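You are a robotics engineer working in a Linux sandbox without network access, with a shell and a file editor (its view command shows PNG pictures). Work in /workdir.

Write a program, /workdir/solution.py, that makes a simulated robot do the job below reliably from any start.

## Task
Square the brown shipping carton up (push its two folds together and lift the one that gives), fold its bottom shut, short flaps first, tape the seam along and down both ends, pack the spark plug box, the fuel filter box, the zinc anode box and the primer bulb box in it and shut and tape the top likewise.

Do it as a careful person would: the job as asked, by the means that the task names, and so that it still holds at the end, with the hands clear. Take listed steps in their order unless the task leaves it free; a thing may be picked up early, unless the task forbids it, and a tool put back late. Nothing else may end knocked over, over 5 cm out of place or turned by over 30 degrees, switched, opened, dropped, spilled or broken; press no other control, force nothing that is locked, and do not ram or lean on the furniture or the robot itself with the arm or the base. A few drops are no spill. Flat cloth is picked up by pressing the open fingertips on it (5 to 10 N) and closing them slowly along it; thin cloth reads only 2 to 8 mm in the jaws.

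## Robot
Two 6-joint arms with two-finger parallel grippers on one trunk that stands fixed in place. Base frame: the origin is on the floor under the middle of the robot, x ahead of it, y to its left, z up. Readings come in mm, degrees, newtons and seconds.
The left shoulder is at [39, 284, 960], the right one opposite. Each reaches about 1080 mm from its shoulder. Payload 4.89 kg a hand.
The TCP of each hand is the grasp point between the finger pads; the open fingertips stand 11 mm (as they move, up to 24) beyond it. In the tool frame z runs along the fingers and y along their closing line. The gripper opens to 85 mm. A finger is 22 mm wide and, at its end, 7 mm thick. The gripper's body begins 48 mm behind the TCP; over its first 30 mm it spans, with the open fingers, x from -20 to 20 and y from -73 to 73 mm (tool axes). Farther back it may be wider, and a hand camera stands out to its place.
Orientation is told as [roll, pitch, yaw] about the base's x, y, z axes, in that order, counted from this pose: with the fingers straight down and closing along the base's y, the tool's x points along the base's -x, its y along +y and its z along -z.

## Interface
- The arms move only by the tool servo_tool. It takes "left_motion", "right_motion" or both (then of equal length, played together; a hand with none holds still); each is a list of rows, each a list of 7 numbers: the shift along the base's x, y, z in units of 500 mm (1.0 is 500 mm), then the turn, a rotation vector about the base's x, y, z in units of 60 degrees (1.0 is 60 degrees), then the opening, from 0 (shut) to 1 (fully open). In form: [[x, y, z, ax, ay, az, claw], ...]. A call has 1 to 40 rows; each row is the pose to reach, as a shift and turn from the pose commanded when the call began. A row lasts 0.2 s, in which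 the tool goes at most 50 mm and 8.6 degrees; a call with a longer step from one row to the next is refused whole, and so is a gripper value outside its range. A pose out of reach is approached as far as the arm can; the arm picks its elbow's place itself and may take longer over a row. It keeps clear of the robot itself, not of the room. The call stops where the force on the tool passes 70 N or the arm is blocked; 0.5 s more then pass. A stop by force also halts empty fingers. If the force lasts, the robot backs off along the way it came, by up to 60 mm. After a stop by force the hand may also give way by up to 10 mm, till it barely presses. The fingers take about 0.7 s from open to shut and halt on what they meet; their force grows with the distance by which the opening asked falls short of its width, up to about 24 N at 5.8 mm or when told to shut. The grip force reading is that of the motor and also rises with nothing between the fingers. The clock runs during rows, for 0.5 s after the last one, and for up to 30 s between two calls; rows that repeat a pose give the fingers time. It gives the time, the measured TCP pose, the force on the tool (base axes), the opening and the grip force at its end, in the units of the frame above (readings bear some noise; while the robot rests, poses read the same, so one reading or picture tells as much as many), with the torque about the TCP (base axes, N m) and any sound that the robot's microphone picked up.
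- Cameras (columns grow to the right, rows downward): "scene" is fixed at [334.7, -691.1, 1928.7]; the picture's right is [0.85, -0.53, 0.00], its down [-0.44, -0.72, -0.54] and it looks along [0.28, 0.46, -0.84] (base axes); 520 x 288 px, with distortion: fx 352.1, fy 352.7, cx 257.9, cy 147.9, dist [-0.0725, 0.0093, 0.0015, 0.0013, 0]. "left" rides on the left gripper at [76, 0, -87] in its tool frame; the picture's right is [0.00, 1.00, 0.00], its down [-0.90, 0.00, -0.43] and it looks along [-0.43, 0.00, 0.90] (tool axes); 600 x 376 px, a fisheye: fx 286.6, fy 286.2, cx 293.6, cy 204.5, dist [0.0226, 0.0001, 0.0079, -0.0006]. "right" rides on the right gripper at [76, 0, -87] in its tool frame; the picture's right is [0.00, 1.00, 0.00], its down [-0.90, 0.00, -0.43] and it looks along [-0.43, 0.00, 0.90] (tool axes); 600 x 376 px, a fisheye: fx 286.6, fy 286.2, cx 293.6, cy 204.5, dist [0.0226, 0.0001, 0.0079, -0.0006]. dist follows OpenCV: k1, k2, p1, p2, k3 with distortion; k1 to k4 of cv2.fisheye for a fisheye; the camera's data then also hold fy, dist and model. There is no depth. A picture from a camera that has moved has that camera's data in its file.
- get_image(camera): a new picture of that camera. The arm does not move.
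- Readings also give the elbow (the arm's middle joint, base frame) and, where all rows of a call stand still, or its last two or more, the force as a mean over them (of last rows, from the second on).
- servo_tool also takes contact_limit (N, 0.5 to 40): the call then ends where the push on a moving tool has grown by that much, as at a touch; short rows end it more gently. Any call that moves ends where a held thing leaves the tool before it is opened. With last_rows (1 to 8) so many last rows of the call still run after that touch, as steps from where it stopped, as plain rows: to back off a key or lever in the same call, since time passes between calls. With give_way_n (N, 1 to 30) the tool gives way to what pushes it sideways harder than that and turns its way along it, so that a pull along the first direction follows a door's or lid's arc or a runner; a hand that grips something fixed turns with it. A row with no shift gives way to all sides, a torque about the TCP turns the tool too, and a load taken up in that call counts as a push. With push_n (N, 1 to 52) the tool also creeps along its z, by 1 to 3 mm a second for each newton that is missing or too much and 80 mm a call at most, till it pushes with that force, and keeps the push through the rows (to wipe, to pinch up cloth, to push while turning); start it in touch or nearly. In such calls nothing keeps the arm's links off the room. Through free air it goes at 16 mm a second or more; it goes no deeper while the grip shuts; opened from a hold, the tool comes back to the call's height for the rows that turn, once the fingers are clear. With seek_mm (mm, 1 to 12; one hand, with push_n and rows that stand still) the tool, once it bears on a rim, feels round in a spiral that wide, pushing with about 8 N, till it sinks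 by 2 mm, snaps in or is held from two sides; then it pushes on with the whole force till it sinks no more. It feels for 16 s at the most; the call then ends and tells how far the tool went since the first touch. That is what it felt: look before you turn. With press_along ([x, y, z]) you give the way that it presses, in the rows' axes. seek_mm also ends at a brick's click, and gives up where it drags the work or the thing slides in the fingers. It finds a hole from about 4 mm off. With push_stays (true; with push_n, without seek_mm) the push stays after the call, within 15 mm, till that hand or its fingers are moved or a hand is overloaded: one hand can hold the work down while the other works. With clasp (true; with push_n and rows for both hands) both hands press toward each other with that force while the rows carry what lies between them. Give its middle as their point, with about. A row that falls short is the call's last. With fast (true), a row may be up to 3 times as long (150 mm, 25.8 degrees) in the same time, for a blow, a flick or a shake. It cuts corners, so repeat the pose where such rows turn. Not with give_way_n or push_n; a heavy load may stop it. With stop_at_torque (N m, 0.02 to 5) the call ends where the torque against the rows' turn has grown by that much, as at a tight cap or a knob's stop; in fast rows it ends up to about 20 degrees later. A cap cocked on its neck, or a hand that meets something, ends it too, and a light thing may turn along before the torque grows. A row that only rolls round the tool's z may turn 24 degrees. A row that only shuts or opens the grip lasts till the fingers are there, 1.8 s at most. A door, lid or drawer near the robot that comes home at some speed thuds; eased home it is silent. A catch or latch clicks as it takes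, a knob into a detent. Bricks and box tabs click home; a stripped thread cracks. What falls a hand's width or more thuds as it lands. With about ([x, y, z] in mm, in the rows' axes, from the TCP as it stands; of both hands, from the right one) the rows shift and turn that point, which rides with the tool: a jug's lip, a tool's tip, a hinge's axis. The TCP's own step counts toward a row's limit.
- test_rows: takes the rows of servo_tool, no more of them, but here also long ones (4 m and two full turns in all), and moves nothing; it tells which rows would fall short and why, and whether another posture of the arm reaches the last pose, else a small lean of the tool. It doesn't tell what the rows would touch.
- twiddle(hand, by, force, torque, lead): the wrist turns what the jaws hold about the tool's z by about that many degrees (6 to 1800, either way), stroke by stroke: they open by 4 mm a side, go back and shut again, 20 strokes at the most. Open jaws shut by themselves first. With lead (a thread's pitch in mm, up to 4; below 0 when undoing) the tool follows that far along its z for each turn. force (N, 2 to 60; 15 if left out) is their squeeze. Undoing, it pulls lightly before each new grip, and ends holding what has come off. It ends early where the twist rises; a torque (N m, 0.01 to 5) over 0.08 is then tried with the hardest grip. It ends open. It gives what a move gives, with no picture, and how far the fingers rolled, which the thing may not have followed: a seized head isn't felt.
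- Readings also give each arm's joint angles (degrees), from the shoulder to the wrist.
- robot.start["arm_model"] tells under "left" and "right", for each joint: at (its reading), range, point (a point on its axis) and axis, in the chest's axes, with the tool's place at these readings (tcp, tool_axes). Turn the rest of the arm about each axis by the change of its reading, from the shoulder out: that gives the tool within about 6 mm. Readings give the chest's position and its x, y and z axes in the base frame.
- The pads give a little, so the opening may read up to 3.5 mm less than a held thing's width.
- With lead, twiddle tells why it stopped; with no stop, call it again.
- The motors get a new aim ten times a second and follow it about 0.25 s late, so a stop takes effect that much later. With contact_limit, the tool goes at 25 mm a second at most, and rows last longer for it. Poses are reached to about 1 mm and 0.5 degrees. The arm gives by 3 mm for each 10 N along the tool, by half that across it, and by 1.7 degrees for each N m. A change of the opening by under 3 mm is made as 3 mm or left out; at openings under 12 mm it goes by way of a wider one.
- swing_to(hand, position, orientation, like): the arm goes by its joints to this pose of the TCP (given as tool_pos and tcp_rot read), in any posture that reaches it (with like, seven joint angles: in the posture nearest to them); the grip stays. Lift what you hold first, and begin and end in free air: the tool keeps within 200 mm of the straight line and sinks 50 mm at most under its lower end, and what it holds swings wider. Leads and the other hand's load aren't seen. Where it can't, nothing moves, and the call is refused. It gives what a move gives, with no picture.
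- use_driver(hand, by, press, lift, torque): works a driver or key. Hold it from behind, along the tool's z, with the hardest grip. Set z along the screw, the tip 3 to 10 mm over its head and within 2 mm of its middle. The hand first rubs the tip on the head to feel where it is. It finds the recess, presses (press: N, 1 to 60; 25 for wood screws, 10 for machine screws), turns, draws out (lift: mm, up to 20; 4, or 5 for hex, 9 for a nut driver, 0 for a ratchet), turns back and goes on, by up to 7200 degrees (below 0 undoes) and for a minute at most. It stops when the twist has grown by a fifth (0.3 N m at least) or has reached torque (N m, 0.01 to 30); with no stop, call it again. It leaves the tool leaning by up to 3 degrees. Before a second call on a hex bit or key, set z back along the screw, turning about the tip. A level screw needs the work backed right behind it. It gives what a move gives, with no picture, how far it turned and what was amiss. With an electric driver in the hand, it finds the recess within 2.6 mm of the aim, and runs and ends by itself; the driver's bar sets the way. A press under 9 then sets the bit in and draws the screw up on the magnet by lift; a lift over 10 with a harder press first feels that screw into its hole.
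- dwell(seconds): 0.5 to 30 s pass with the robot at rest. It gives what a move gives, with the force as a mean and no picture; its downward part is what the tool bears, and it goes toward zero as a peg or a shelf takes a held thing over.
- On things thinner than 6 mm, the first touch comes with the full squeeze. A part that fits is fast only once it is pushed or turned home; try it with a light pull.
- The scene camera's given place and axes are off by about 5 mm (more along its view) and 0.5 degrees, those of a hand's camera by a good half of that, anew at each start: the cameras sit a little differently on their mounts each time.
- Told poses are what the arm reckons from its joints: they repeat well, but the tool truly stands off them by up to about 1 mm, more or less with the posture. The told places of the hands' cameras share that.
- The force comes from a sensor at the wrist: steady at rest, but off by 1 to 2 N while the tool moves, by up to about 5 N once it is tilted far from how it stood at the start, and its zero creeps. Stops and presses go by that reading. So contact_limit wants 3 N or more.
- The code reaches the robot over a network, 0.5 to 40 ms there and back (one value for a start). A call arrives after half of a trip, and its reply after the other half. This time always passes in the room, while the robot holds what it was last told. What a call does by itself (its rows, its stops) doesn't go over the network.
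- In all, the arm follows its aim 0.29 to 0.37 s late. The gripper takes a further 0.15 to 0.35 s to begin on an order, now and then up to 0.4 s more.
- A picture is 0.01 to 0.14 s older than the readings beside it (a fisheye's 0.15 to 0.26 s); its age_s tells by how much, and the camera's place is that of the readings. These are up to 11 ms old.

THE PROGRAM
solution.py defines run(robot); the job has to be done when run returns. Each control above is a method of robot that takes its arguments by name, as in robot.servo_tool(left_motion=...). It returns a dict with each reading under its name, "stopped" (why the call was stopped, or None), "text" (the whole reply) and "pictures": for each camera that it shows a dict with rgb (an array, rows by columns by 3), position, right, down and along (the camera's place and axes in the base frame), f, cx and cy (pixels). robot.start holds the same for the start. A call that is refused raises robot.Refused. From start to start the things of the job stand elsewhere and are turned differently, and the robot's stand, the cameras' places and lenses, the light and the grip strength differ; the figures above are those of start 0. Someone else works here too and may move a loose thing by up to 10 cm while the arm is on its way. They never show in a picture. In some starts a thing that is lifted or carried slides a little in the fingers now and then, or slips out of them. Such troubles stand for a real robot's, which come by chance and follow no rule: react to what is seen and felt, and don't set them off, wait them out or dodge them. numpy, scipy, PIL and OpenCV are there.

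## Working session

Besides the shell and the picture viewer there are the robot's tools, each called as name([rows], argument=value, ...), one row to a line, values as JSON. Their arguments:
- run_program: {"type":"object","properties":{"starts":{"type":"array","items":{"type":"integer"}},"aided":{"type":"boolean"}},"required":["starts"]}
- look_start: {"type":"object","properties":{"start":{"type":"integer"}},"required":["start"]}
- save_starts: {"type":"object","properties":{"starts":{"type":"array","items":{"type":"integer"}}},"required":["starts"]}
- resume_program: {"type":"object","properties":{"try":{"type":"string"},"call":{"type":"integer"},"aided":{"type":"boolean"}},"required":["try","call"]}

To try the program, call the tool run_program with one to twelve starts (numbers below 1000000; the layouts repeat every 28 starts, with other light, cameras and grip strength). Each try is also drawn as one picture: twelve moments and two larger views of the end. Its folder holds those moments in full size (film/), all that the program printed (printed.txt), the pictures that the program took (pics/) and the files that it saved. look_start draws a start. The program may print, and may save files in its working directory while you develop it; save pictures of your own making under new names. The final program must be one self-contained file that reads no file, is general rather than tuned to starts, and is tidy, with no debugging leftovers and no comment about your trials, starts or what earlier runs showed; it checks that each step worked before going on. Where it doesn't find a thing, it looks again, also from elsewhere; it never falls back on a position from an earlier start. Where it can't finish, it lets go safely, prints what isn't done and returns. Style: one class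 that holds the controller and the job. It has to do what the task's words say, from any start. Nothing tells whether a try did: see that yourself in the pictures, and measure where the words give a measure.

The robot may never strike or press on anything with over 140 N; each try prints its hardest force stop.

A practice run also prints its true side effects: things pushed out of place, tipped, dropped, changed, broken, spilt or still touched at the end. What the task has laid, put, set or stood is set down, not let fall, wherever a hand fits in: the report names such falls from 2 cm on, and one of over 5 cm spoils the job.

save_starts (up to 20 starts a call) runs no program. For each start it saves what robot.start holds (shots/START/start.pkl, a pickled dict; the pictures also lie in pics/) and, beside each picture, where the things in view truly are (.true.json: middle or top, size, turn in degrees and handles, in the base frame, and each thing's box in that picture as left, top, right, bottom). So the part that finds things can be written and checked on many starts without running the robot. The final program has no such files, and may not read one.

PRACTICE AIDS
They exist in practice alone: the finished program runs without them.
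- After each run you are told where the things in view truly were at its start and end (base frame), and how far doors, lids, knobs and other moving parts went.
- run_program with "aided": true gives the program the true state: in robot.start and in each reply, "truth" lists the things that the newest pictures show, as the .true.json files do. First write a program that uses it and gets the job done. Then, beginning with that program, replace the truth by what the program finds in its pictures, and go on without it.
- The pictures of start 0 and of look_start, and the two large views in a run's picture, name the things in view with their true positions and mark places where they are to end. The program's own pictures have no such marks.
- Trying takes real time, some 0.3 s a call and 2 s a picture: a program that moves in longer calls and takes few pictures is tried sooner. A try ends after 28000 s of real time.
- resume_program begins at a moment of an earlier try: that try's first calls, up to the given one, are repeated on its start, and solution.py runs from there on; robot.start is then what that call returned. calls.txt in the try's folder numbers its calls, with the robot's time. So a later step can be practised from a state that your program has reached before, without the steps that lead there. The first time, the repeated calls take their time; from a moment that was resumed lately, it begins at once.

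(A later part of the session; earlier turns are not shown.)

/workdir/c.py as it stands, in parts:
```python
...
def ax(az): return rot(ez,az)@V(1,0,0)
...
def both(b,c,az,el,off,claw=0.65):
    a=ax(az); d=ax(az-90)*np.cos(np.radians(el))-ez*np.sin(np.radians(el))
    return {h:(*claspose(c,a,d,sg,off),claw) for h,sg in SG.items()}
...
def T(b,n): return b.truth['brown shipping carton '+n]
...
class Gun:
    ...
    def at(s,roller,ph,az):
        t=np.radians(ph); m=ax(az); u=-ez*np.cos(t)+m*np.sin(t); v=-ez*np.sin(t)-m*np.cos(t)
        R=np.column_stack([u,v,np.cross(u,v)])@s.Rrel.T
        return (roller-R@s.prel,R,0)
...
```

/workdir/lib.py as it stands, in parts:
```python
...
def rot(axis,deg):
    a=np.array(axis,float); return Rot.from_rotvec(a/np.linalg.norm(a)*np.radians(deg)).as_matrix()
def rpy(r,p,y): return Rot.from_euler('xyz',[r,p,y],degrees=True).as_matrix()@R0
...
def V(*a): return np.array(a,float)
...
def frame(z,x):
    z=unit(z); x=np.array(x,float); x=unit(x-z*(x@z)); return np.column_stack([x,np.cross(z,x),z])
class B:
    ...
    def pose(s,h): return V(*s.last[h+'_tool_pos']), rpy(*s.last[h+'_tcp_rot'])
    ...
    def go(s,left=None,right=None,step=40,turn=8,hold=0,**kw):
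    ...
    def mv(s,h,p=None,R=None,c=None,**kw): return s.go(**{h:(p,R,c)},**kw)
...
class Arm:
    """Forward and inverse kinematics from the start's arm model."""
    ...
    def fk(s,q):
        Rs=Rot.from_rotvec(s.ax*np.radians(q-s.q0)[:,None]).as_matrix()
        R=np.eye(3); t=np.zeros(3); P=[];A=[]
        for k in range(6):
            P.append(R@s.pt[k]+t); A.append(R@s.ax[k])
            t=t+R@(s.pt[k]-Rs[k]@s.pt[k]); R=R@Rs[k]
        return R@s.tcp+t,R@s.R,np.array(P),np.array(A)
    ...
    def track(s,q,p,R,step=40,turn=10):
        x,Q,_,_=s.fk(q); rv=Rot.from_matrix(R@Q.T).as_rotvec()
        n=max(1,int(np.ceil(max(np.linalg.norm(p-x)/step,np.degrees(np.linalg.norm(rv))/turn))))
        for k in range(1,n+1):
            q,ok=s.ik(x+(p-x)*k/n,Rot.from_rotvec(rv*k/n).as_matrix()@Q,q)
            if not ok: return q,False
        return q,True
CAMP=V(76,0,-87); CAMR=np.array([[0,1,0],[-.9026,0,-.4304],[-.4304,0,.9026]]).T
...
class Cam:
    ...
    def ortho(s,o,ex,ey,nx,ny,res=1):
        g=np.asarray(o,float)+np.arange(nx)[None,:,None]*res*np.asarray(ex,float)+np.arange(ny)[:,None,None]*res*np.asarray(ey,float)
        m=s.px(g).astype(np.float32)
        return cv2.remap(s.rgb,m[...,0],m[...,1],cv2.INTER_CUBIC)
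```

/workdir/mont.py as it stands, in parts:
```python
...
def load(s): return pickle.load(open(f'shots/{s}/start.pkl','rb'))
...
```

View /workdir/v/t.png

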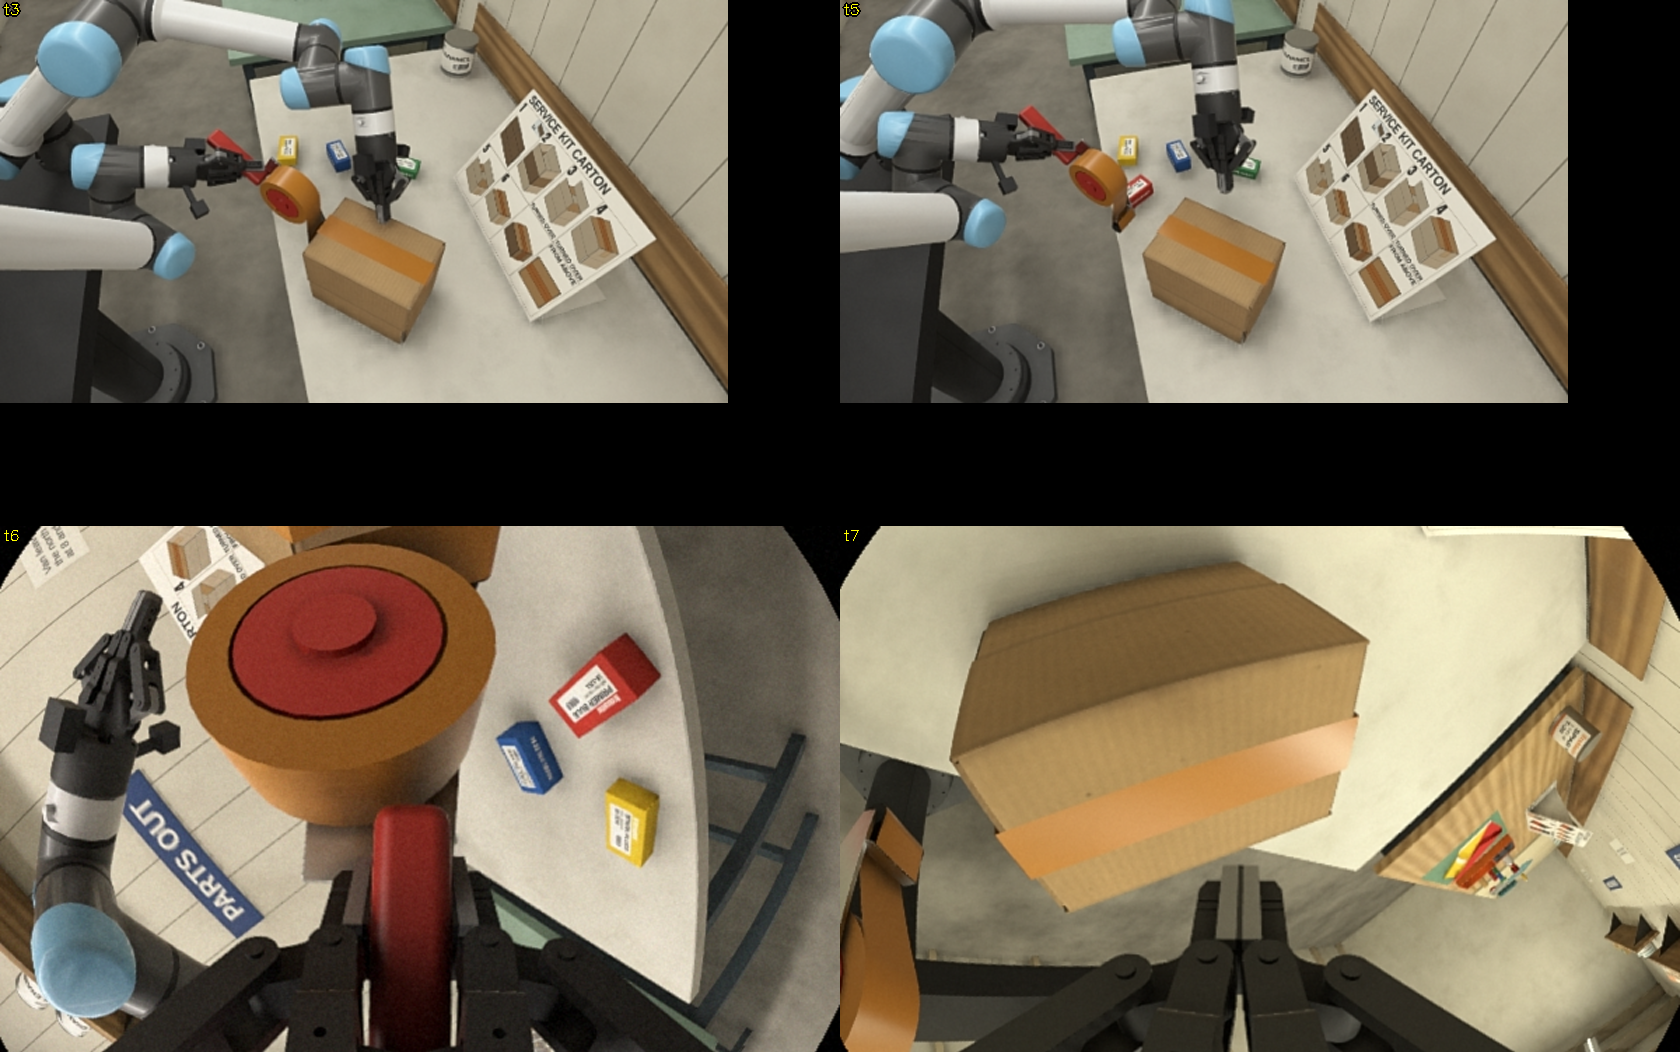

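```bash
cd /workdir
cat > t1.py <<'E'
exec(open('lib.py').read()); exec(open('c.py').read())
import glob
for k in range(28):
    S=pickle.load(open(f'shots/{k}/start.pkl','rb')); T={}
    for f in glob.glob(f'shots/{k}/pics/*.true.json'):
        t=json.load(open(f))
        for x in (t['things'] if isinstance(t,dict) else t): T[x['name']]=x
    def g(n):
        x=T.get(n); 
        return '%4d,%4d,%4d'%(*x.get('centre',x.get('middle'))[:2],x['yaw']) if x else '      -       '
    print('%2d'%k,*[g(n)+' |' for n in ('brown shipping carton','red tape gun','spark plug box','fuel filter box','zinc anode box','primer bulb box')])
S=pickle.load(open('shots/20/start.pkl','rb'))
A=Arm(S,'right'); print(A.fk(V(0,0,90,90,90,0))); print(A.lim.T)
E
python3 t1.py
```

```text
 0  753,-225, -95 |       -        |  715, 136, -68 |  819, 188,-132 |  762,  -1,-135 |  901,   9, -19 |
 1  784, -94, -67 |  835,-455,  15 |  656,  81,-169 |  654, 192,  12 |  763, 149, -86 |  893, 122,-168 |
 2  740,-147, -67 |       -        |  799, 163,-113 |  762, 292, -69 |  849,  45,-157 |  923, 169,  35 |
 3       -        |       -        |  802, 250,  41 |  865, 143, -90 |  754,   2,-111 |  992, -19,   0 |
 4       -        |       -        |  681,  80, -11 |  839, 106, -75 |  753, -25, 159 |  925, -24,   5 |
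 5  696,-277, -84 |       -        |  660, -69, -69 |  757, 162, 151 |  759,  -4,  25 |  887, 115, 133 |
 6       -        |       -        |  729, -10,  92 |  957, 154,-145 |  850,  15, -95 |  984,  -2, -79 |
 7  775,-195, -90 |       -        |  712, 152,  -5 |  946,  28, -82 |  862, 147,-146 |  820, -14,-118 |
 8  771,-197, -76 |       -        |  647,  -5, 112 |  660, 210, 116 |  790,  -8,  70 |  923,  48,  93 |
 9  883,-220, -79 | 1009,-564,  12 |  797,  -5,-101 |  828,  83,-179 |  914,   2, -65 | 1014, 162, 103 |
10       -        |       -        |  669, 348,  60 |  749, 105,-161 |  732, 202, 119 |  904, 153, -60 |
11  825, -45, -90 |       -        |  794, 121,  87 |  978, 171,-100 |  868, 328,-104 |  730, 368,-177 |
12  851,-170, -85 |       -        |  721,  14, 172 |  833, 143, -58 |  829,   1,-101 |  995,  79, 158 |
13  734,-247, -65 |  842,-683, -13 |  702, -21, -59 |  831,  96, -54 |  950,  32,  73 |  654, 147,  57 |
14  747,-220, -80 |       -        |  707,  -7,  90 |  879, 154, 121 |  739, 198, -43 |  869,  12,  12 |
15  825, -95, -90 |  844,-506,  10 |  670, 137,-101 |  805, 282,  24 |  763, 166, 162 |  932, 124,  -7 |
16  810,-209, -65 |       -        |  850,  27, -81 |  938, 127, 119 |  718, 159,  52 |  684,  -7,  56 |
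17  762, -69, -84 |       -        |  705, 222,  43 |  877, 264, 112 |  843,  94,   9 |  976,  29,-114 |
18  847,-188, -85 |       -        |  713, -44, -87 |  826, 312,  26 |  817, 152,  30 |  869,  35,-142 |
19  726,-182, -93 |  760,-583,  11 |  713, 103, -32 |  685, 259, 172 |  789, 223,  17 |  861,  38, -10 |
20  775, -45, -90 |  794,-456,  10 |  653, 298,  78 |  782, 233, -82 |  946, 152, -36 |  643, 135,  31 |
21  818,-153, -87 |       -        |  758,  38,  30 |  778, 239,-159 |  887,  34,-101 |  986, 220, 133 |
22       -        |  839,-502, -11 |  802, 308,  88 |  708, 361, -26 |  765, 120,-111 |  974, 269, -61 |
23  746,-164,  -9 |  801,-428,  36 |  674, 195, -94 |  755, 340, 177 |  748, 106, -94 |  891,  60,  13 |
24       -        |       -        |  786,  12, 100 |  775, 220, 107 |  884,   6, 157 |  822, 114,  26 |
25       -        |  788,-511,  30 |  660, 153, -46 |  775, 189,-118 |  912, 170,  11 |  813,  44,-135 |
26  692,-170, -91 |       -        |  671, 159,-105 |  839, 160,-105 |  722,   6, 132 |  963,  30,  67 |
27  769, -63, -73 |  922,-457,   5 |  697, 230,-149 |  719, 121, 162 |  997, 259, 134 |  841, 196,  23 |
(array([ 552. , -286.1, 1143. ]), array([[-1.,  0.,  0.],
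       [ 0.,  1.,  0.],
       [-0.,  0., -1.]]), array([[  59.9, -419.9,  959.9],
       [  60. , -282. ,  959.9],
       [  59.9, -412.9, 1384.9],
       [ 451.9, -413.1, 1384.9],
       [ 452. , -286.1, 1384.9],
       [ 552. , -286.1, 1285. ]]), array([[ 0.,  0.,  1.],
       [ 0.,  1.,  0.],
       [ 0.,  1., -0.],
       [-0., -1.,  0.],
       [-1.,  0., -0.],
       [ 0.,  0., -1.]]))
[[-170.  -95.    2.  -66. -170. -175.]
 [ 170.  112.  164.  273.  170.  175.]]
```

```bash
cd /workdir && cat > t2.py <<'E'
exec(open('lib.py').read())
ims=[]
for k in range(28):
    S=pickle.load(open(f'shots/{k}/start.pkl','rb')); c=Cam(S['pictures']['scene'])
    im=c.ortho(V(1250,600,742),V(0,-1,0),V(-1,0,0),350,190,4).copy()
    for x in (600,1000): cv2.line(im,(0,(1250-x)//4),(12,(1250-x)//4),(255,0,0),1); cv2.line(im,(338,(1250-x)//4),(350,(1250-x)//4),(255,0,0),1)
    cv2.line(im,(150,178),(150,190),(255,0,0),1)
    cv2.putText(im,str(k),(3,14),0,.5,(255,255,0),2); ims.append(im)
cv2.imwrite('v/t.png',np.vstack([np.hstack(ims[i:i+4]) for i in range(0,28,4)])[:,:,::-1])
E
python3 t2.py
```

```text
(no output)
```

View /workdir/v/t.png

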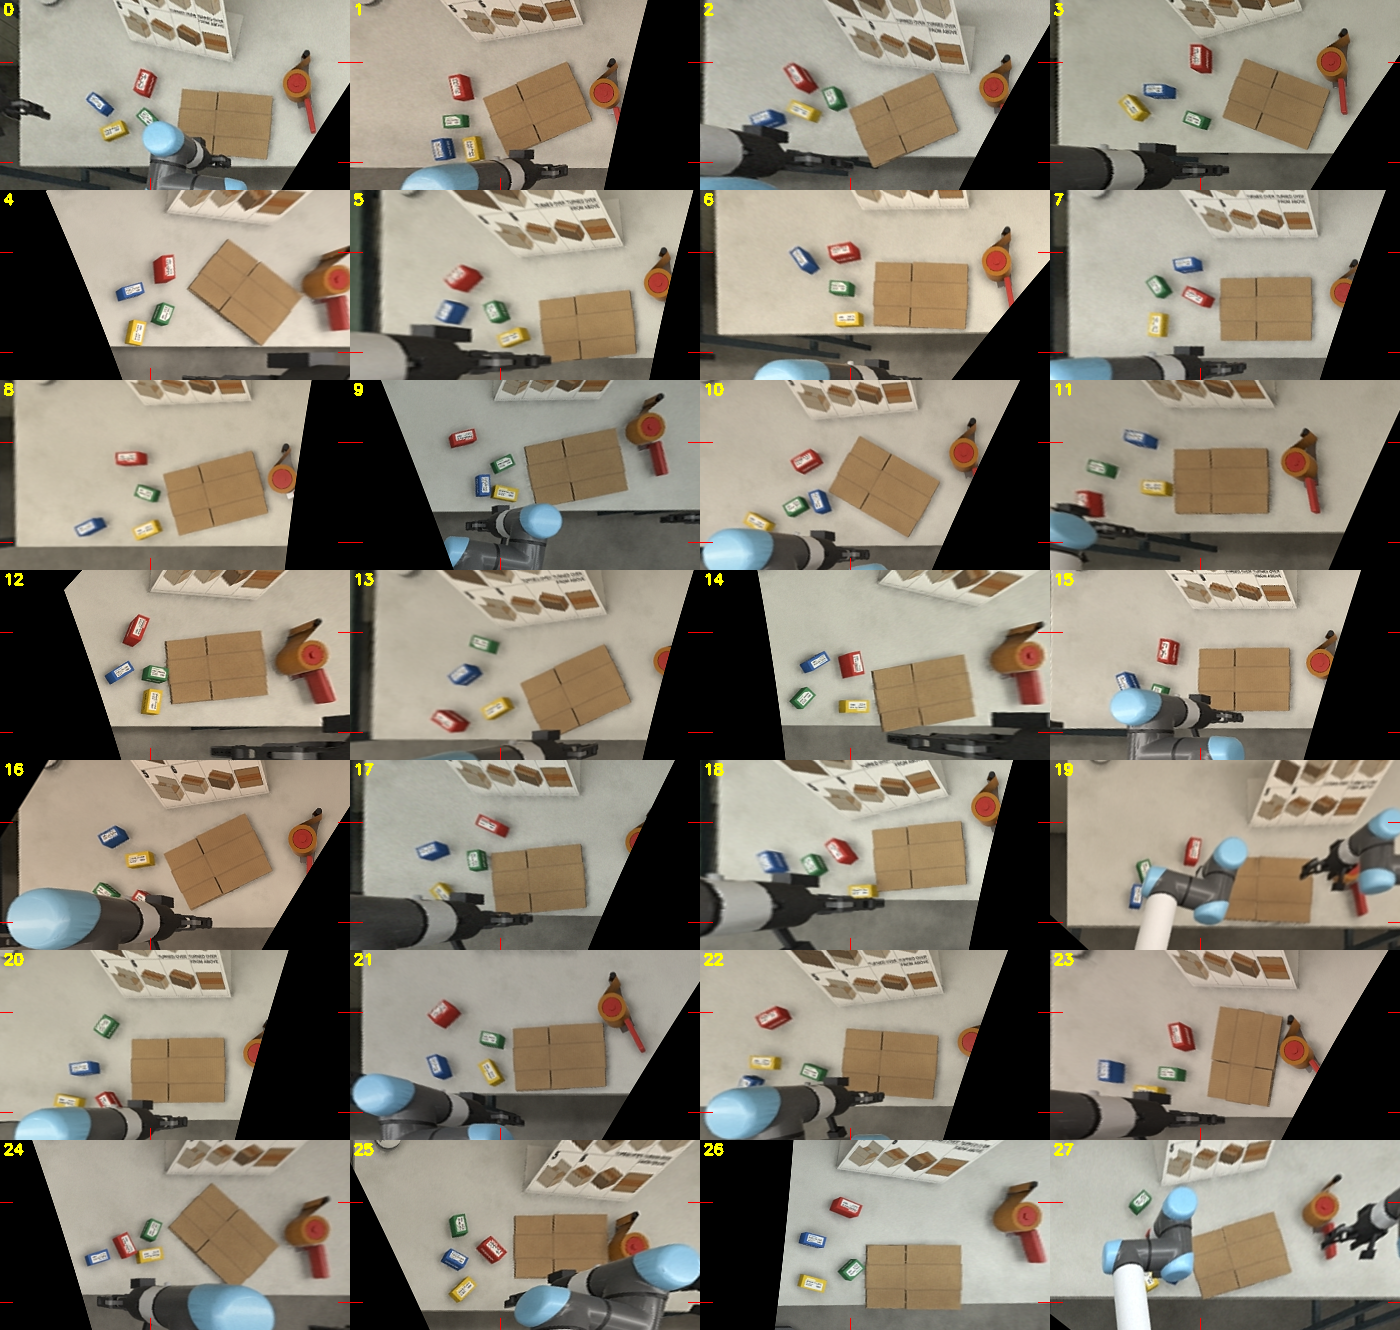

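```bash
cd /workdir && cat > t3.py <<'E'
exec(open('lib.py').read()); exec(open('c.py').read())
S=pickle.load(open('shots/20/start.pkl','rb')); A={h:Arm(S,h) for h in SG}
def solve(h,poses,q=None):
    a=A[h]; q=V(0,10,90,100,90,0) if q is None else q; Q=[]
    for p,R,*_ in poses:
        q,ok=a.track(q,p,R,60,15)
        if not ok: return None
        Q.append(q)
    return np.array(Q)
def marg(h,Q):
    if Q is None: return -1
    m=np.minimum(Q-A[h].lim[:,0],A[h].lim[:,1]-Q); m[:,2]-=10
    return min(m.min(),np.abs(Q[:,4]).min()-10)
def low(h,Q): return min(A[h].fk(q)[2][3:,2].min() for q in Q)
if __name__=='__main__':
  for c in (V(750,-150,815),V(830,-60,815),V(830,-150,815)):
    print(c)
    for az in (90,105,120,135):
        out=[]
        for el in (25,42,55,70,90,120,132,145,160):
            o=[]
            for h in SG:
                Q=solve(h,[both(None,V(750,-100,950),90,90,0)[h],both(None,V(750,-100,950),az,90,0)[h],both(None,c,az,el,0)[h]])
                o.append('%3d/%3d'%(marg(h,Q[-1:]),low(h,Q[-1:])-740) if Q is not None else '   -   ')
            out.append('%d:'%el+','.join(o))
        print(az,*out)
E
python3 t3.py
```

```text
[ 750. -150.  815.]
90 25: 48/ 63, 25/ 73 42: 51/122, 29/145 55: 48/165, 32/170 70: 45/184, 36/184 90: 41/191, 41/191 120: 35/175, 46/175 132: 25/161, 36/161 145:   -   , 18/141 160:   -   ,   -   
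105 25: 42/ 61, 13/ 98 42: 53/118, 22/152 55: 53/157, 29/170 70: 56/184, 36/184 90: 45/191, 44/191 120: 31/175, 23/175 132: 27/161,   -    145: 22/141,   -    160: 19/114,   -   
120 25: 44/ 62,  8/124 42: 52/118, 18/152 55: 51/155, 23/170 70: 52/184, 30/184 90: 54/191, 37/191 120: 32/175,   -    132: 24/161,   -    145: 16/141,   -    160:  8/114,   -   
135 25: 39/ 65,   -    42: 51/123,   -    55: 53/158,   -    70: 52/184,   -    90: 51/191,   -    120: 39/175,   -    132: 29/161,   -    145: 18/141,   -    160:  6/104,   -   
[830. -60. 815.]
90 25: 44/ 64, 34/ 67 42: 43/126, 35/134 55: 42/170, 37/170 70: 41/184, 38/184 90: 40/191, 40/191 120: 17/175, 23/175 132:   -   ,   -    145:   -   ,   -    160:   -   ,   -   
105 25: 46/ 62, 20/ 80 42: 57/120, 25/152 55: 55/160, 30/170 70: 50/184, 36/184 90: 42/191, 36/191 120: 33/175,   -    132: 29/161,   -    145: 22/141,   -    160:   -   ,   -   
120 25: 44/ 62, 10/115 42: 54/118, 21/152 55: 54/155, 28/170 70: 56/184, 33/184 90: 49/191,   -    120: 31/175,   -    132: 25/161,   -    145: 18/141,   -    160: 13/114,   -   
135 25: 49/ 63,   -    42: 56/120,   -    55: 54/155,   -    70: 53/184,   -    90: 55/191,   -    120: 35/175,   -    132: 26/161,   -    145: 16/141,   -    160:  5/114,   -   
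[ 830. -150.  815.]
90 25: 45/ 63, 26/ 72 42: 50/123, 30/142 55: 47/166, 33/170 70: 44/184, 36/184 90: 40/191, 40/191 120:  2/175, 22/175 132:   -   ,   -    145:   -   ,   -    160:   -   ,   -   
105 25: 47/ 62, 14/ 93 42: 53/119, 22/152 55: 57/157, 29/170 70: 54/184, 36/184 90: 45/191, 36/191 120: 31/175,   -    132: 27/161,   -    145: 15/141,   -    160:   -   ,   -   
120 25: 47/ 62,  9/124 42: 54/118, 20/152 55: 58/155, 25/170 70: 61/184, 31/184 90: 53/191,   -    120: 32/175,   -    132: 24/161,   -    145: 16/141,   -    160:  8/114,   -   
135 25: 43/ 64,   -    42: 53/121,   -    55: 58/157,   -    70: 61/184,   -    90: 63/191,   -    120: 38/175,   -    132: 28/161,   -    145: 17/141,   -    160:  6/109,   -   
```

```bash
cd /workdir && cat > t4.py <<'E'
exec(open('t3.py').read().split("if __name__")[0])
g=Gun(None,45.5,(-55,-18,.5))
def tape(c,az,p1=35,p2=-60):
    a=ax(az); P=lambda u,z:c+a*u+ez*z
    K=[(-150,-60,p1),(-125,-60,p1),(-125,12,p1),(-90,12,p1),(10,12,0),(55,12,p2/2),(100,12,p2),(125,12,p2),(125,-60,p2),(125,-60,-38),(170,-60,-45)]
    q=V(-5,22,84,134,52,-36); q,ok=A['right'].track(q,*g.at(V(740,-150,950),0,az)[:2])
    Q=[]
    for part in (K[4::-1],K[5:]):
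        r=q
        for u,z,ph in part:
            r,ok=A['right'].track(r,*g.at(P(u,z),ph,az)[:2],60,15)
            if not ok: return 'X%d,%d@%s'%(u,z,np.round(r).astype(int)[[2,3,4,5]])
            Q.append(r)
    Q=np.array(Q); return 'q3>%d q4<%d q5 %d..%d q6 %d..%d'%(Q[:,2].min(),Q[:,3].max(),Q[:,4].min(),Q[:,4].max(),Q[:,5].min(),Q[:,5].max())
for c in (V(720,-150,920),V(750,-150,848),V(830,-60,920),V(830,-150,920),V(830,-150,848),V(830,-250,920)):
    print(c)
    for az in (90,100,110,120,135): print('  ',az,tape(c,az),'|',tape(c,az,25,-52))
E
python3 t4.py
```

```text
[ 720. -150.  920.]
   90 q3>42 q4<173 q5 45..158 q6 0..16 | q3>48 q4<171 q5 56..153 q6 0..16
   100 q3>63 q4<160 q5 41..156 q6 -10..2 | q3>66 q4<161 q5 50..150 q6 -10..2
   110 q3>78 q4<169 q5 38..151 q6 -25..-9 | q3>81 q4<166 q5 46..144 q6 -20..-9
   120 q3>76 q4<188 q5 36..144 q6 -37..-19 | q3>81 q4<182 q5 43..137 q6 -31..-19
   135 q3>50 q4<209 q5 35..130 q6 -50..-35 | q3>59 q4<201 q5 40..122 q6 -47..-35
[ 750. -150.  848.]
   90 q3>40 q4<183 q5 46..158 q6 2..14 | q3>45 q4<181 q5 57..152 q6 0..14
   100 q3>61 q4<169 q5 41..155 q6 -12..0 | q3>65 q4<170 q5 51..149 q6 -9..0
   110 q3>76 q4<176 q5 38..150 q6 -28..-10 | q3>80 q4<173 q5 46..143 q6 -22..-10
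   120 q3>75 q4<195 q5 36..143 q6 -39..-19 | q3>80 q4<190 q5 43..136 q6 -32..-19
   135 q3>46 q4<217 q5 35..127 q6 -52..-35 | q3>58 q4<210 q5 40..120 q6 -47..-35
[830. -60. 920.]
   90 X100,12@[  2  86 151   7] | X100,12@[  2  90 145   8]
   100 X125,12@[  4 111 156  -9] | X125,12@[  2 109 150  -5]
   110 q3>39 q4<152 q5 42..150 q6 -27..-2 | q3>44 q4<150 q5 51..143 q6 -21..-4
   120 q3>52 q4<174 q5 38..143 q6 -39..-14 | q3>56 q4<169 q5 46..136 q6 -31..-14
   135 X-125,12@[  2  75  36 -36] | q3>17 q4<189 q5 42..121 q6 -44..-28
[ 830. -150.  920.]
   90 X125,12@[  2  92 158   1] | q3>6 q4<167 q5 59..151 q6 0..8
   100 q3>40 q4<156 q5 43..153 q6 -19..0 | q3>45 q4<157 q5 52..147 q6 -14..-1
   110 q3>62 q4<169 q5 39..147 q6 -33..-10 | q3>65 q4<165 q5 47..140 q6 -26..-10
   120 q3>49 q4<186 q5 36..138 q6 -43..-20 | q3>55 q4<180 q5 44..132 q6 -36..-20
   135 X-125,12@[  2  68  36 -46] | q3>14 q4<198 q5 40..116 q6 -48..-35
[ 830. -150.  848.]
   90 X125,12@[  2  99 158   1] | q3>18 q4<176 q5 59..151 q6 0..8
   100 q3>44 q4<164 q5 43..153 q6 -19..0 | q3>49 q4<165 q5 52..147 q6 -14..-1
   110 q3>64 q4<175 q5 39..147 q6 -33..-10 | q3>68 q4<171 q5 47..140 q6 -26..-10
   120 q3>54 q4<193 q5 36..138 q6 -43..-20 | q3>61 q4<188 q5 44..132 q6 -36..-20
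   135 X-125,12@[  2  68  36 -45] | q3>27 q4<206 q5 40..116 q6 -48..-35
[ 830. -250.  920.]
   90 q3>42 q4<161 q5 44..155 q6 -13..2 | q3>47 q4<161 q5 53..149 q6 -9..0
   100 q3>62 q4<164 q5 39..150 q6 -28..-8 | q3>66 q4<161 q5 48..143 q6 -22..-8
   110 q3>62 q4<183 q5 37..142 q6 -39..-17 | q3>66 q4<178 q5 44..135 q6 -33..-17
   120 q3>40 q4<198 q5 35..132 q6 -48..-27 | q3>50 q4<191 q5 41..126 q6 -41..-27
   135 X-90,12@[  2  56  36 -54] | X-125,12@[  2  72  40 -53]
```

```bash
cd /workdir && for r in 013 014; do echo "#### $r"; sed -n '/^def run/,$p' runs/${r}_start20/solution.py; cut -c1-170 runs/${r}_start20/printed.txt | head -40; done
```

```text
#### 013
def run(robot):
    b=B(robot)
    c=V(760,-45,740); ex=V(1,0,0); ey=V(0,1,0); ez=V(0,0,1)
    aL,aR=12,25
    RL=rot(ex,-aL)@R0; RR=rot(ex,aR)@R0
    def tcpL(e): return e-23*RL[:,2]+7*RL[:,1]
    def tcpR(e): return e-23*RR[:,2]-7*RR[:,1]
    c=V(745,-45,740)
    eL=c+ey*119; eR=c-ey*269
    b.go(left=(tcpL(eL+ez*60),RL,0),right=(tcpR(eR+ez*60),RR,0),hold=3)
    b.go(left=(tcpL(eL+ez*15),),right=(tcpR(eR+ez*20),))
    b.mv('left',tcpL(eL-5*ez),contact_limit=4,step=2); zl=b.pose('left')[0][2]
    b.mv('right',tcpR(eR-5*ez),contact_limit=4,step=2); zr=b.pose('right')[0][2]
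    print('table',zl,zr,'exp',tcpL(eL+ez*2.9)[2],tcpR(eR+ez*5.9)[2])
    b.pic('scene')
    W=lambda: b.truth['brown shipping carton left wall']['now']
    hl,hr=0,3.5
    pl=tcpL(eL); pl[2]=zl+hl; pr=tcpR(eR); pr[2]=zr+hr
    b.go(left=(pl,),right=(pr,))
    b.go(left=(pl-ey*13,),right=(pr+ey*13,),step=3,hold=1); b.st('in')
    b.go(right=(b.cmd['right'][0]+ez*25+ey,),step=4,hold=1); b.st('lift')
    for k in range(12):
        b.go(left=(b.cmd['left'][0]-ey*2,),right=(b.cmd['right'][0]+ey*2,),step=3,hold=2)
        b.st(f'{W()}')
        if W()>6 or b.force('right')[1]<-55: break
    b.pic('right','a3'); b.pic('left','a1')
table 764.3 763.5 exp 763.9420129811532 763.7867512696581
in L 745,74,765 F 0.9,5.0,0.1 R 745,-319,767 F -0.5,-5.9,-0.7 | 775,-45,742 -90.0 0 W 2 B(l,r,f,b) 0,-,0,0 T 0,-,0,0
lift L 745,74,765 F 0.9,5.1,0.0 R 745,-318,792 F -0.4,-5.8,-1.7 | 775,-45,749 -90.0 4 W 2 B(l,r,f,b) 0,-,0,0 T 0,-,0,0
2.0 L 745,74,765 F 0.4,8.6,-0.3 R 746,-318,792 F -0.2,-9.1,-1.3 | 775,-45,749 -90.0 4 W 2 B(l,r,f,b) 0,-,0,0 T 0,-,0,0
12.0 L 746,73,765 F 0.6,12.0,1.8 R 745,-316,792 F -0.2,-11.7,-0.7 | 775,-46,742 -90.0 0 W 12 B(l,r,f,b) 0,-,0,0 T 0,-,0,0
#### 014
def run(robot):
    b=B(robot)
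    c=V(760,-45,740); ex=V(1,0,0); ey=V(0,1,0); ez=V(0,0,1)
    aL,aR=12,25
    RL=rot(ex,-aL)@R0; RR=rot(ex,aR)@R0
    def tcpL(e): return e-23*RL[:,2]+7*RL[:,1]
    def tcpR(e): return e-23*RR[:,2]-7*RR[:,1]
    c=V(745,-45,740)
    eL=c+ey*119; eR=c-ey*269
    b.go(left=(tcpL(eL+ez*60),RL,0),right=(tcpR(eR+ez*60),RR,0),hold=3)
    b.go(left=(tcpL(eL+ez*15),),right=(tcpR(eR+ez*20),))
    b.mv('left',tcpL(eL-5*ez),contact_limit=4,step=2); zl=b.pose('left')[0][2]
    b.mv('right',tcpR(eR-5*ez),contact_limit=4,step=2); zr=b.pose('right')[0][2]
    print('table',zl,zr,'exp',tcpL(eL+ez*2.9)[2],tcpR(eR+ez*5.9)[2])
    b.pic('scene')
    W=lambda: b.truth['brown shipping carton left wall']['now']
    hl,hr=0,3.5
    pl=tcpL(eL); pl[2]=zl+hl; pr=tcpR(eR); pr[2]=zr+hr
    b.go(left=(pl,),right=(pr,))
    b.go(left=(pl-ey*13,),right=(pr+ey*13,),step=3,hold=1); b.st('in')
    b.go(right=(b.cmd['right'][0]+ez*25+ey,),step=4,hold=1); b.st('lift')
    for k in range(12):
        b.go(left=(b.cmd['left'][0]-ey*2,),right=(b.cmd['right'][0]+ey*2,),step=3,hold=2)
        b.st(f'{W()}')
        if W()>6 or b.force('right')[1]<-55: break
    H=V(745,-45-110,743.5)
    def eAt(th,pre,dy=0):
        t=np.radians(th); return H+ey*dy+(150-pre)*(-ey*np.cos(t)+ez*np.sin(t))
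    def tl(a,y):
        R=rot(ex,-a)@R0; e=V(745,y,741+14*np.sin(np.radians(a))); return (e-23*R[:,2]+7*R[:,1],R)
    for th,a in [(20,20),(30,35),(45,50),(60,50),(75,50),(90,50),(100,50),(110,50),(118,50)]:
        b.go(left=tl(a,63),right=(tcpR(eAt(th,5)),),step=8,hold=2); b.st(f'{th}')
    b.pic('scene','a2')
    for th in [110,100,90,80,70,60,50,40,30]:
        b.go(right=(tcpR(eAt(th,5)),),step=8,hold=2); b.st(f'{th}')
        if th==80: 
            b.pic('right','a3'); b.pic('left','a1')
    for th in [45,60,75,90]:
        b.go(right=(tcpR(eAt(th,5)),),step=8)
    b.mv('right',b.cmd['right'][0]+ez*30,hold=5); b.st('released'); b.pic('scene','a4')
table 764.3 763.5 exp 763.9420129811532 763.7867512696581
in L 746,75,765 F 1.0,5.5,1.4 R 745,-319,767 F -0.6,-5.9,-0.8 | 775,-45,742 -90.0 0 W 2 B(l,r,f,b) 0,-,0,0 T 0,-,0,0
lift L 746,74,765 F 1.1,5.3,1.2 R 746,-317,792 F -0.4,-5.9,-1.7 | 775,-45,749 -90.0 4 W 2 B(l,r,f,b) 0,-,0,0 T 0,-,0,0
2.0 L 746,74,765 F -0.1,10.5,1.8 R 746,-318,793 F -0.2,-9.5,-1.1 | 776,-45,749 -90.0 4 W 2 B(l,r,f,b) 0,-,0,0 T 0,-,0,0
12.1 L 746,73,765 F 0.5,12.2,1.9 R 746,-316,793 F -0.3,-11.9,-0.6 | 776,-46,742 -90.0 0 W 12 B(l,r,f,b) 0,-,0,0 T 0,-,0,0
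20 L 745,80,764 F 0.8,6.4,-1.4 R 745,-309,811 F -0.4,-7.7,-0.4 | 775,-42,746 -90.0 2 W 14 B(l,r,f,b) 0,-,0,0 T 0,-,0,0
30 L 745,84,763 F 1.0,4.3,-1.4 R 745,-299,834 F -0.4,-6.3,-0.2 | 775,-43,744 -90.0 1 W 29 B(l,r,f,b) 0,-,0,0 T 0,-,0,0
45 L 745,88,760 F 0.9,4.2,-0.8 R 745,-276,865 F -0.2,-5.9,1.3 | 775,-43,745 -90.0 2 W 45 B(l,r,f,b) 0,-,0,0 T 0,-,0,0
60 L 745,88,761 F 0.5,4.9,-1.1 R 745,-246,890 F -0.7,-7.4,4.7 | 775,-43,745 -90.0 2 W 60 B(l,r,f,b) 0,-,0,0 T 0,-,0,0
75 L 745,88,761 F 0.7,6.2,-0.7 R 746,-211,906 F -0.5,-6.2,7.8 | 775,-44,745 -90.0 2 W 76 B(l,r,f,b) 0,-,0,0 T 0,-,0,0
90 L 745,88,761 F 0.7,4.3,-0.8 R 746,-172,912 F -0.9,-2.7,10.8 | 776,-46,746 -90.0 2 W 92 B(l,r,f,b) 0,-,0,0 T 0,-,0,0
100 L 745,86,761 F 0.7,0.0,-0.8 R 745,-146,904 F -0.8,-1.9,-0.8 | 775,-52,742 -90.0 0 W 103 B(l,r,f,b) 0,-,0,0 T 0,-,0,0
110 L 745,87,762 F 0.2,5.3,-0.9 R 746,-124,898 F -0.2,-8.1,-0.5 | 775,-76,756 -90.0 1 W 124 B(l,r,f,b) 0,-,0,0 T 0,-,0,0
118 L 746,88,762 F 1.0,6.6,-0.8 R 745,-106,889 F -0.6,-8.7,-0.9 | 769,-85,755 -91.0 6 W 135 B(l,r,f,b) -0,-,0,0 T 0,-,1,0
110 L 745,86,761 F 0.9,-0.5,-0.7 R 745,-121,899 F -0.9,-0.8,1.8 | 774,-76,745 -91.0 2 W 121 B(l,r,f,b) -0,-,0,0 T 0,0,1,0
100 L 745,86,761 F 1.1,-1.3,0.4 R 745,-146,904 F -0.5,-0.7,-0.7 | 774,-77,742 -91.0 0 W 112 B(l,r,f,b) -0,-,0,0 T 0,0,1,0
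90 L 745,86,761 F 0.9,-1.1,0.4 R 745,-171,906 F -0.2,-0.8,-0.9 | 774,-77,742 -91.0 0 W 103 B(l,r,f,b) -0,-,0,0 T 0,0,1,0
80 L 745,86,761 F 1.0,-1.1,0.2 R 745,-196,904 F -0.9,-0.7,-0.9 | 774,-77,742 -91.0 0 W 94 B(l,r,f,b) -0,-,0,0 T 0,0,1,0
70 L 745,86,761 F 1.0,-1.2,0.7 R 745,-221,897 F -0.1,-0.3,-0.6 | 774,-77,742 -91.0 0 W 84 B(l,r,f,b) -0,-0,0,0 T 0,0,1,0
60 L 745,86,761 F 0.9,-1.2,0.4 R 745,-244,887 F -0.7,-0.6,-0.7 | 774,-77,742 -91.0 0 W 78 B(l,r,f,b) -0,-0,0,0 T 0,0,1,0
50 L 745,86,761 F 1.0,-1.3,0.3 R 745,-265,872 F -0.7,0.0,-0.6 | 774,-77,742 -91.0 0 W 78 B(l,r,f,b) -0,-0,0,0 T 0,0,1,0
40 L 745,86,761 F 0.6,-1.2,0.4 R 745,-282,854 F -0.3,-0.6,-0.6 | 774,-77,742 -91.0 0 W 78 B(l,r,f,b) -0,-0,0,0 T 0,0,1,0
30 L 745,86,761 F 1.0,-1.3,0.2 R 745,-297,834 F -0.5,-0.8,-1.1 | 774,-77,742 -91.0 0 W 78 B(l,r,f,b) -0,-0,0,0 T 0,0,1,0
released L 745,86,761 F 0.9,-1.0,0.5 R 745,-171,936 F -0.6,-0.7,-1.3 | 775,-51,742 -92.0 0 W 78 B(l,r,f,b) -0,-0,0,0 T 0,0,1,0
```

```bash
cd /workdir && cat > t5.py <<'E'
exec(open('t3.py').read().split("if __name__")[0])
import glob
zs=[]
for k in range(28):
    for f in glob.glob(f'shots/{k}/pics/*scene.true.json'):
        t=json.load(open(f))
        for x in (t['things'] if isinstance(t,dict) else t):
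            if x['name']=='spark plug box': zs.append(x.get('centre',x.get('middle'))[2])
print(zs)
for k in (0,4,9,19,27):
    S=pickle.load(open(f'shots/{k}/start.pkl','rb')); print(k,[S[h+n] for h in SG for n in('_tool_pos','_tcp_rot')],S['chest position'])
def xmax(h,y,z,az,el):
    q=solve(h,[both(None,V(650,-100,900),90,70,0)[h],both(None,V(650,y,z),az,el,0)[h]])
    if q is None: return 0
    q=q[-1]
    for x in range(660,960,10):
        q,ok=A[h].track(q,*both(None,V(x,y,z),az,el,0)[h][:2])
        if not ok or q[2]<18: return x-10
    return x
for z,az,el in ((880,90,126),(880,90,120),(880,100,126),(880,120,60),(880,125,60),(880,130,60),(880,135,60),(880,120,40)):
    print(z,az,el,[(y,xmax('left',y,z,az,el),xmax('right',y,z,az,el)) for y in (-200,-150,-100,-50,0)])
E
python3 t5.py
```

```text
[754.0, 754.0, 754.0, 754.0, 754.0, 754.0, 754.0, 754.0, 754.0, 754.0, 754.0, 754.0, 754.0, 754.0, 754.0, 754.0, 754.0, 754.0, 754.0, 754.0, 754.0, 754.0, 754.0, 754.0, 754.0, 754.0, 754.0, 754.0]
0 [[669.3, 189.9, 1036.1], [0.0, 0.0, 0.0], [524.2, -346.1, 1008.3], [0.0, 0.0, 0.0]] [-0.0, -0.0, 960.3]
4 [[537.0, 159.9, 1077.6], [-0.1, 0.0, 0.0], [492.8, -369.0, 1072.8], [0.1, 0.0, 0.0]] [-0.0, 0.0, 960.0]
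9 [[656.1, 175.5, 985.4], [0.0, -0.1, 0.0], [674.5, -431.0, 989.9], [0.0, -0.1, 0.1]] [-0.0, 0.1, 960.1]
19 [[540.6, 147.8, 1060.4], [-0.1, -0.1, 0.0], [650.3, -290.5, 1001.8], [0.0, 0.0, -0.1]] [-0.1, -0.1, 959.9]
27 [[607.6, 312.6, 1049.1], [0.0, 0.0, 0.0], [658.5, -285.6, 1057.6], [0.0, 0.0, 0.0]] [-0.1, -0.1, 960.0]
880 90 126 [(-200, 780, 820), (-150, 790, 820), (-100, 800, 820), (-50, 810, 820), (0, 820, 820)]
880 90 120 [(-200, 800, 840), (-150, 810, 840), (-100, 830, 840), (-50, 830, 840), (0, 840, 840)]
880 100 126 [(-200, 840, 760), (-150, 860, 770), (-100, 870, 770), (-50, 880, 760), (0, 880, 760)]
880 120 60 [(-200, 950, 900), (-150, 950, 900), (-100, 950, 900), (-50, 950, 900), (0, 950, 900)]
880 125 60 [(-200, 950, 870), (-150, 950, 870), (-100, 950, 880), (-50, 950, 870), (0, 950, 870)]
880 130 60 [(-200, 950, 840), (-150, 950, 850), (-100, 950, 850), (-50, 950, 850), (0, 950, 840)]
880 135 60 [(-200, 950, 810), (-150, 950, 820), (-100, 950, 820), (-50, 950, 820), (0, 950, 810)]
880 120 40 [(-200, 950, 950), (-150, 950, 950), (-100, 950, 950), (-50, 950, 950), (0, 950, 950)]
```

```bash
cd /workdir
cat > e1.py <<'E'
def run(robot):
    b=B(robot); out={}
    def pic(cam,name):
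        p=b.pic(cam); out[name]=dict(p); out[name]['truth']=dict(b.truth)
    Rs=rpy(0,-6,0)
    b.go(left=(V(610,130,1260)-Rs@CAMP,Rs,1),right=(V(610,-420,1260)-Rs@CAMP,Rs,1),step=48,hold=1)
    pic('left','L'); pic('right','R'); pic('scene','S')
    t=b.truth['red tape gun']; gc=V(*t['centre']); G=rot(ez,t['yaw']); u,v,w=G.T; be=np.radians(45); g=gc+G@V(-55,-18,0)
    Rg=frame(u*np.sin(be)-w*np.cos(be),u*np.cos(be)+w*np.sin(be))
    bs=[b.truth[n+' box'] for n in('spark plug','fuel filter','zinc anode','primer bulb') if n+' box' in b.truth]
    bs=[x for x in bs if np.hypot(x['centre'][0]-60,x['centre'][1]-420)<890]
    hov=lambda x:(V(*x['centre'][:2],880),rpy(0,0,(x['yaw']+115)%180-115),.8)
    b.go(left=hov(bs[0]),right=(V(680,-450,1080),rpy(0,0,-60)),step=48,hold=1); pic('left','B0')
    b.go(left=hov(bs[-1]),right=(g+ez*130,Rg,.6),step=48,hold=1); pic('left','B1'); pic('right','G0')
    b.mv('right',g,hold=1); pic('right','G1'); b.mv('right',c=0,hold=2); pic('right','G2'); out['grip']=b.pose('right')
    b.mv('right',g+ez*60,step=15,hold=1); pic('right','G3'); out['lift']=b.pose('right')
    pickle.dump(out,open('views.pkl','wb'))
E
cat lib.py c.py e1.py > solution.py
```

```text
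(no output)
```

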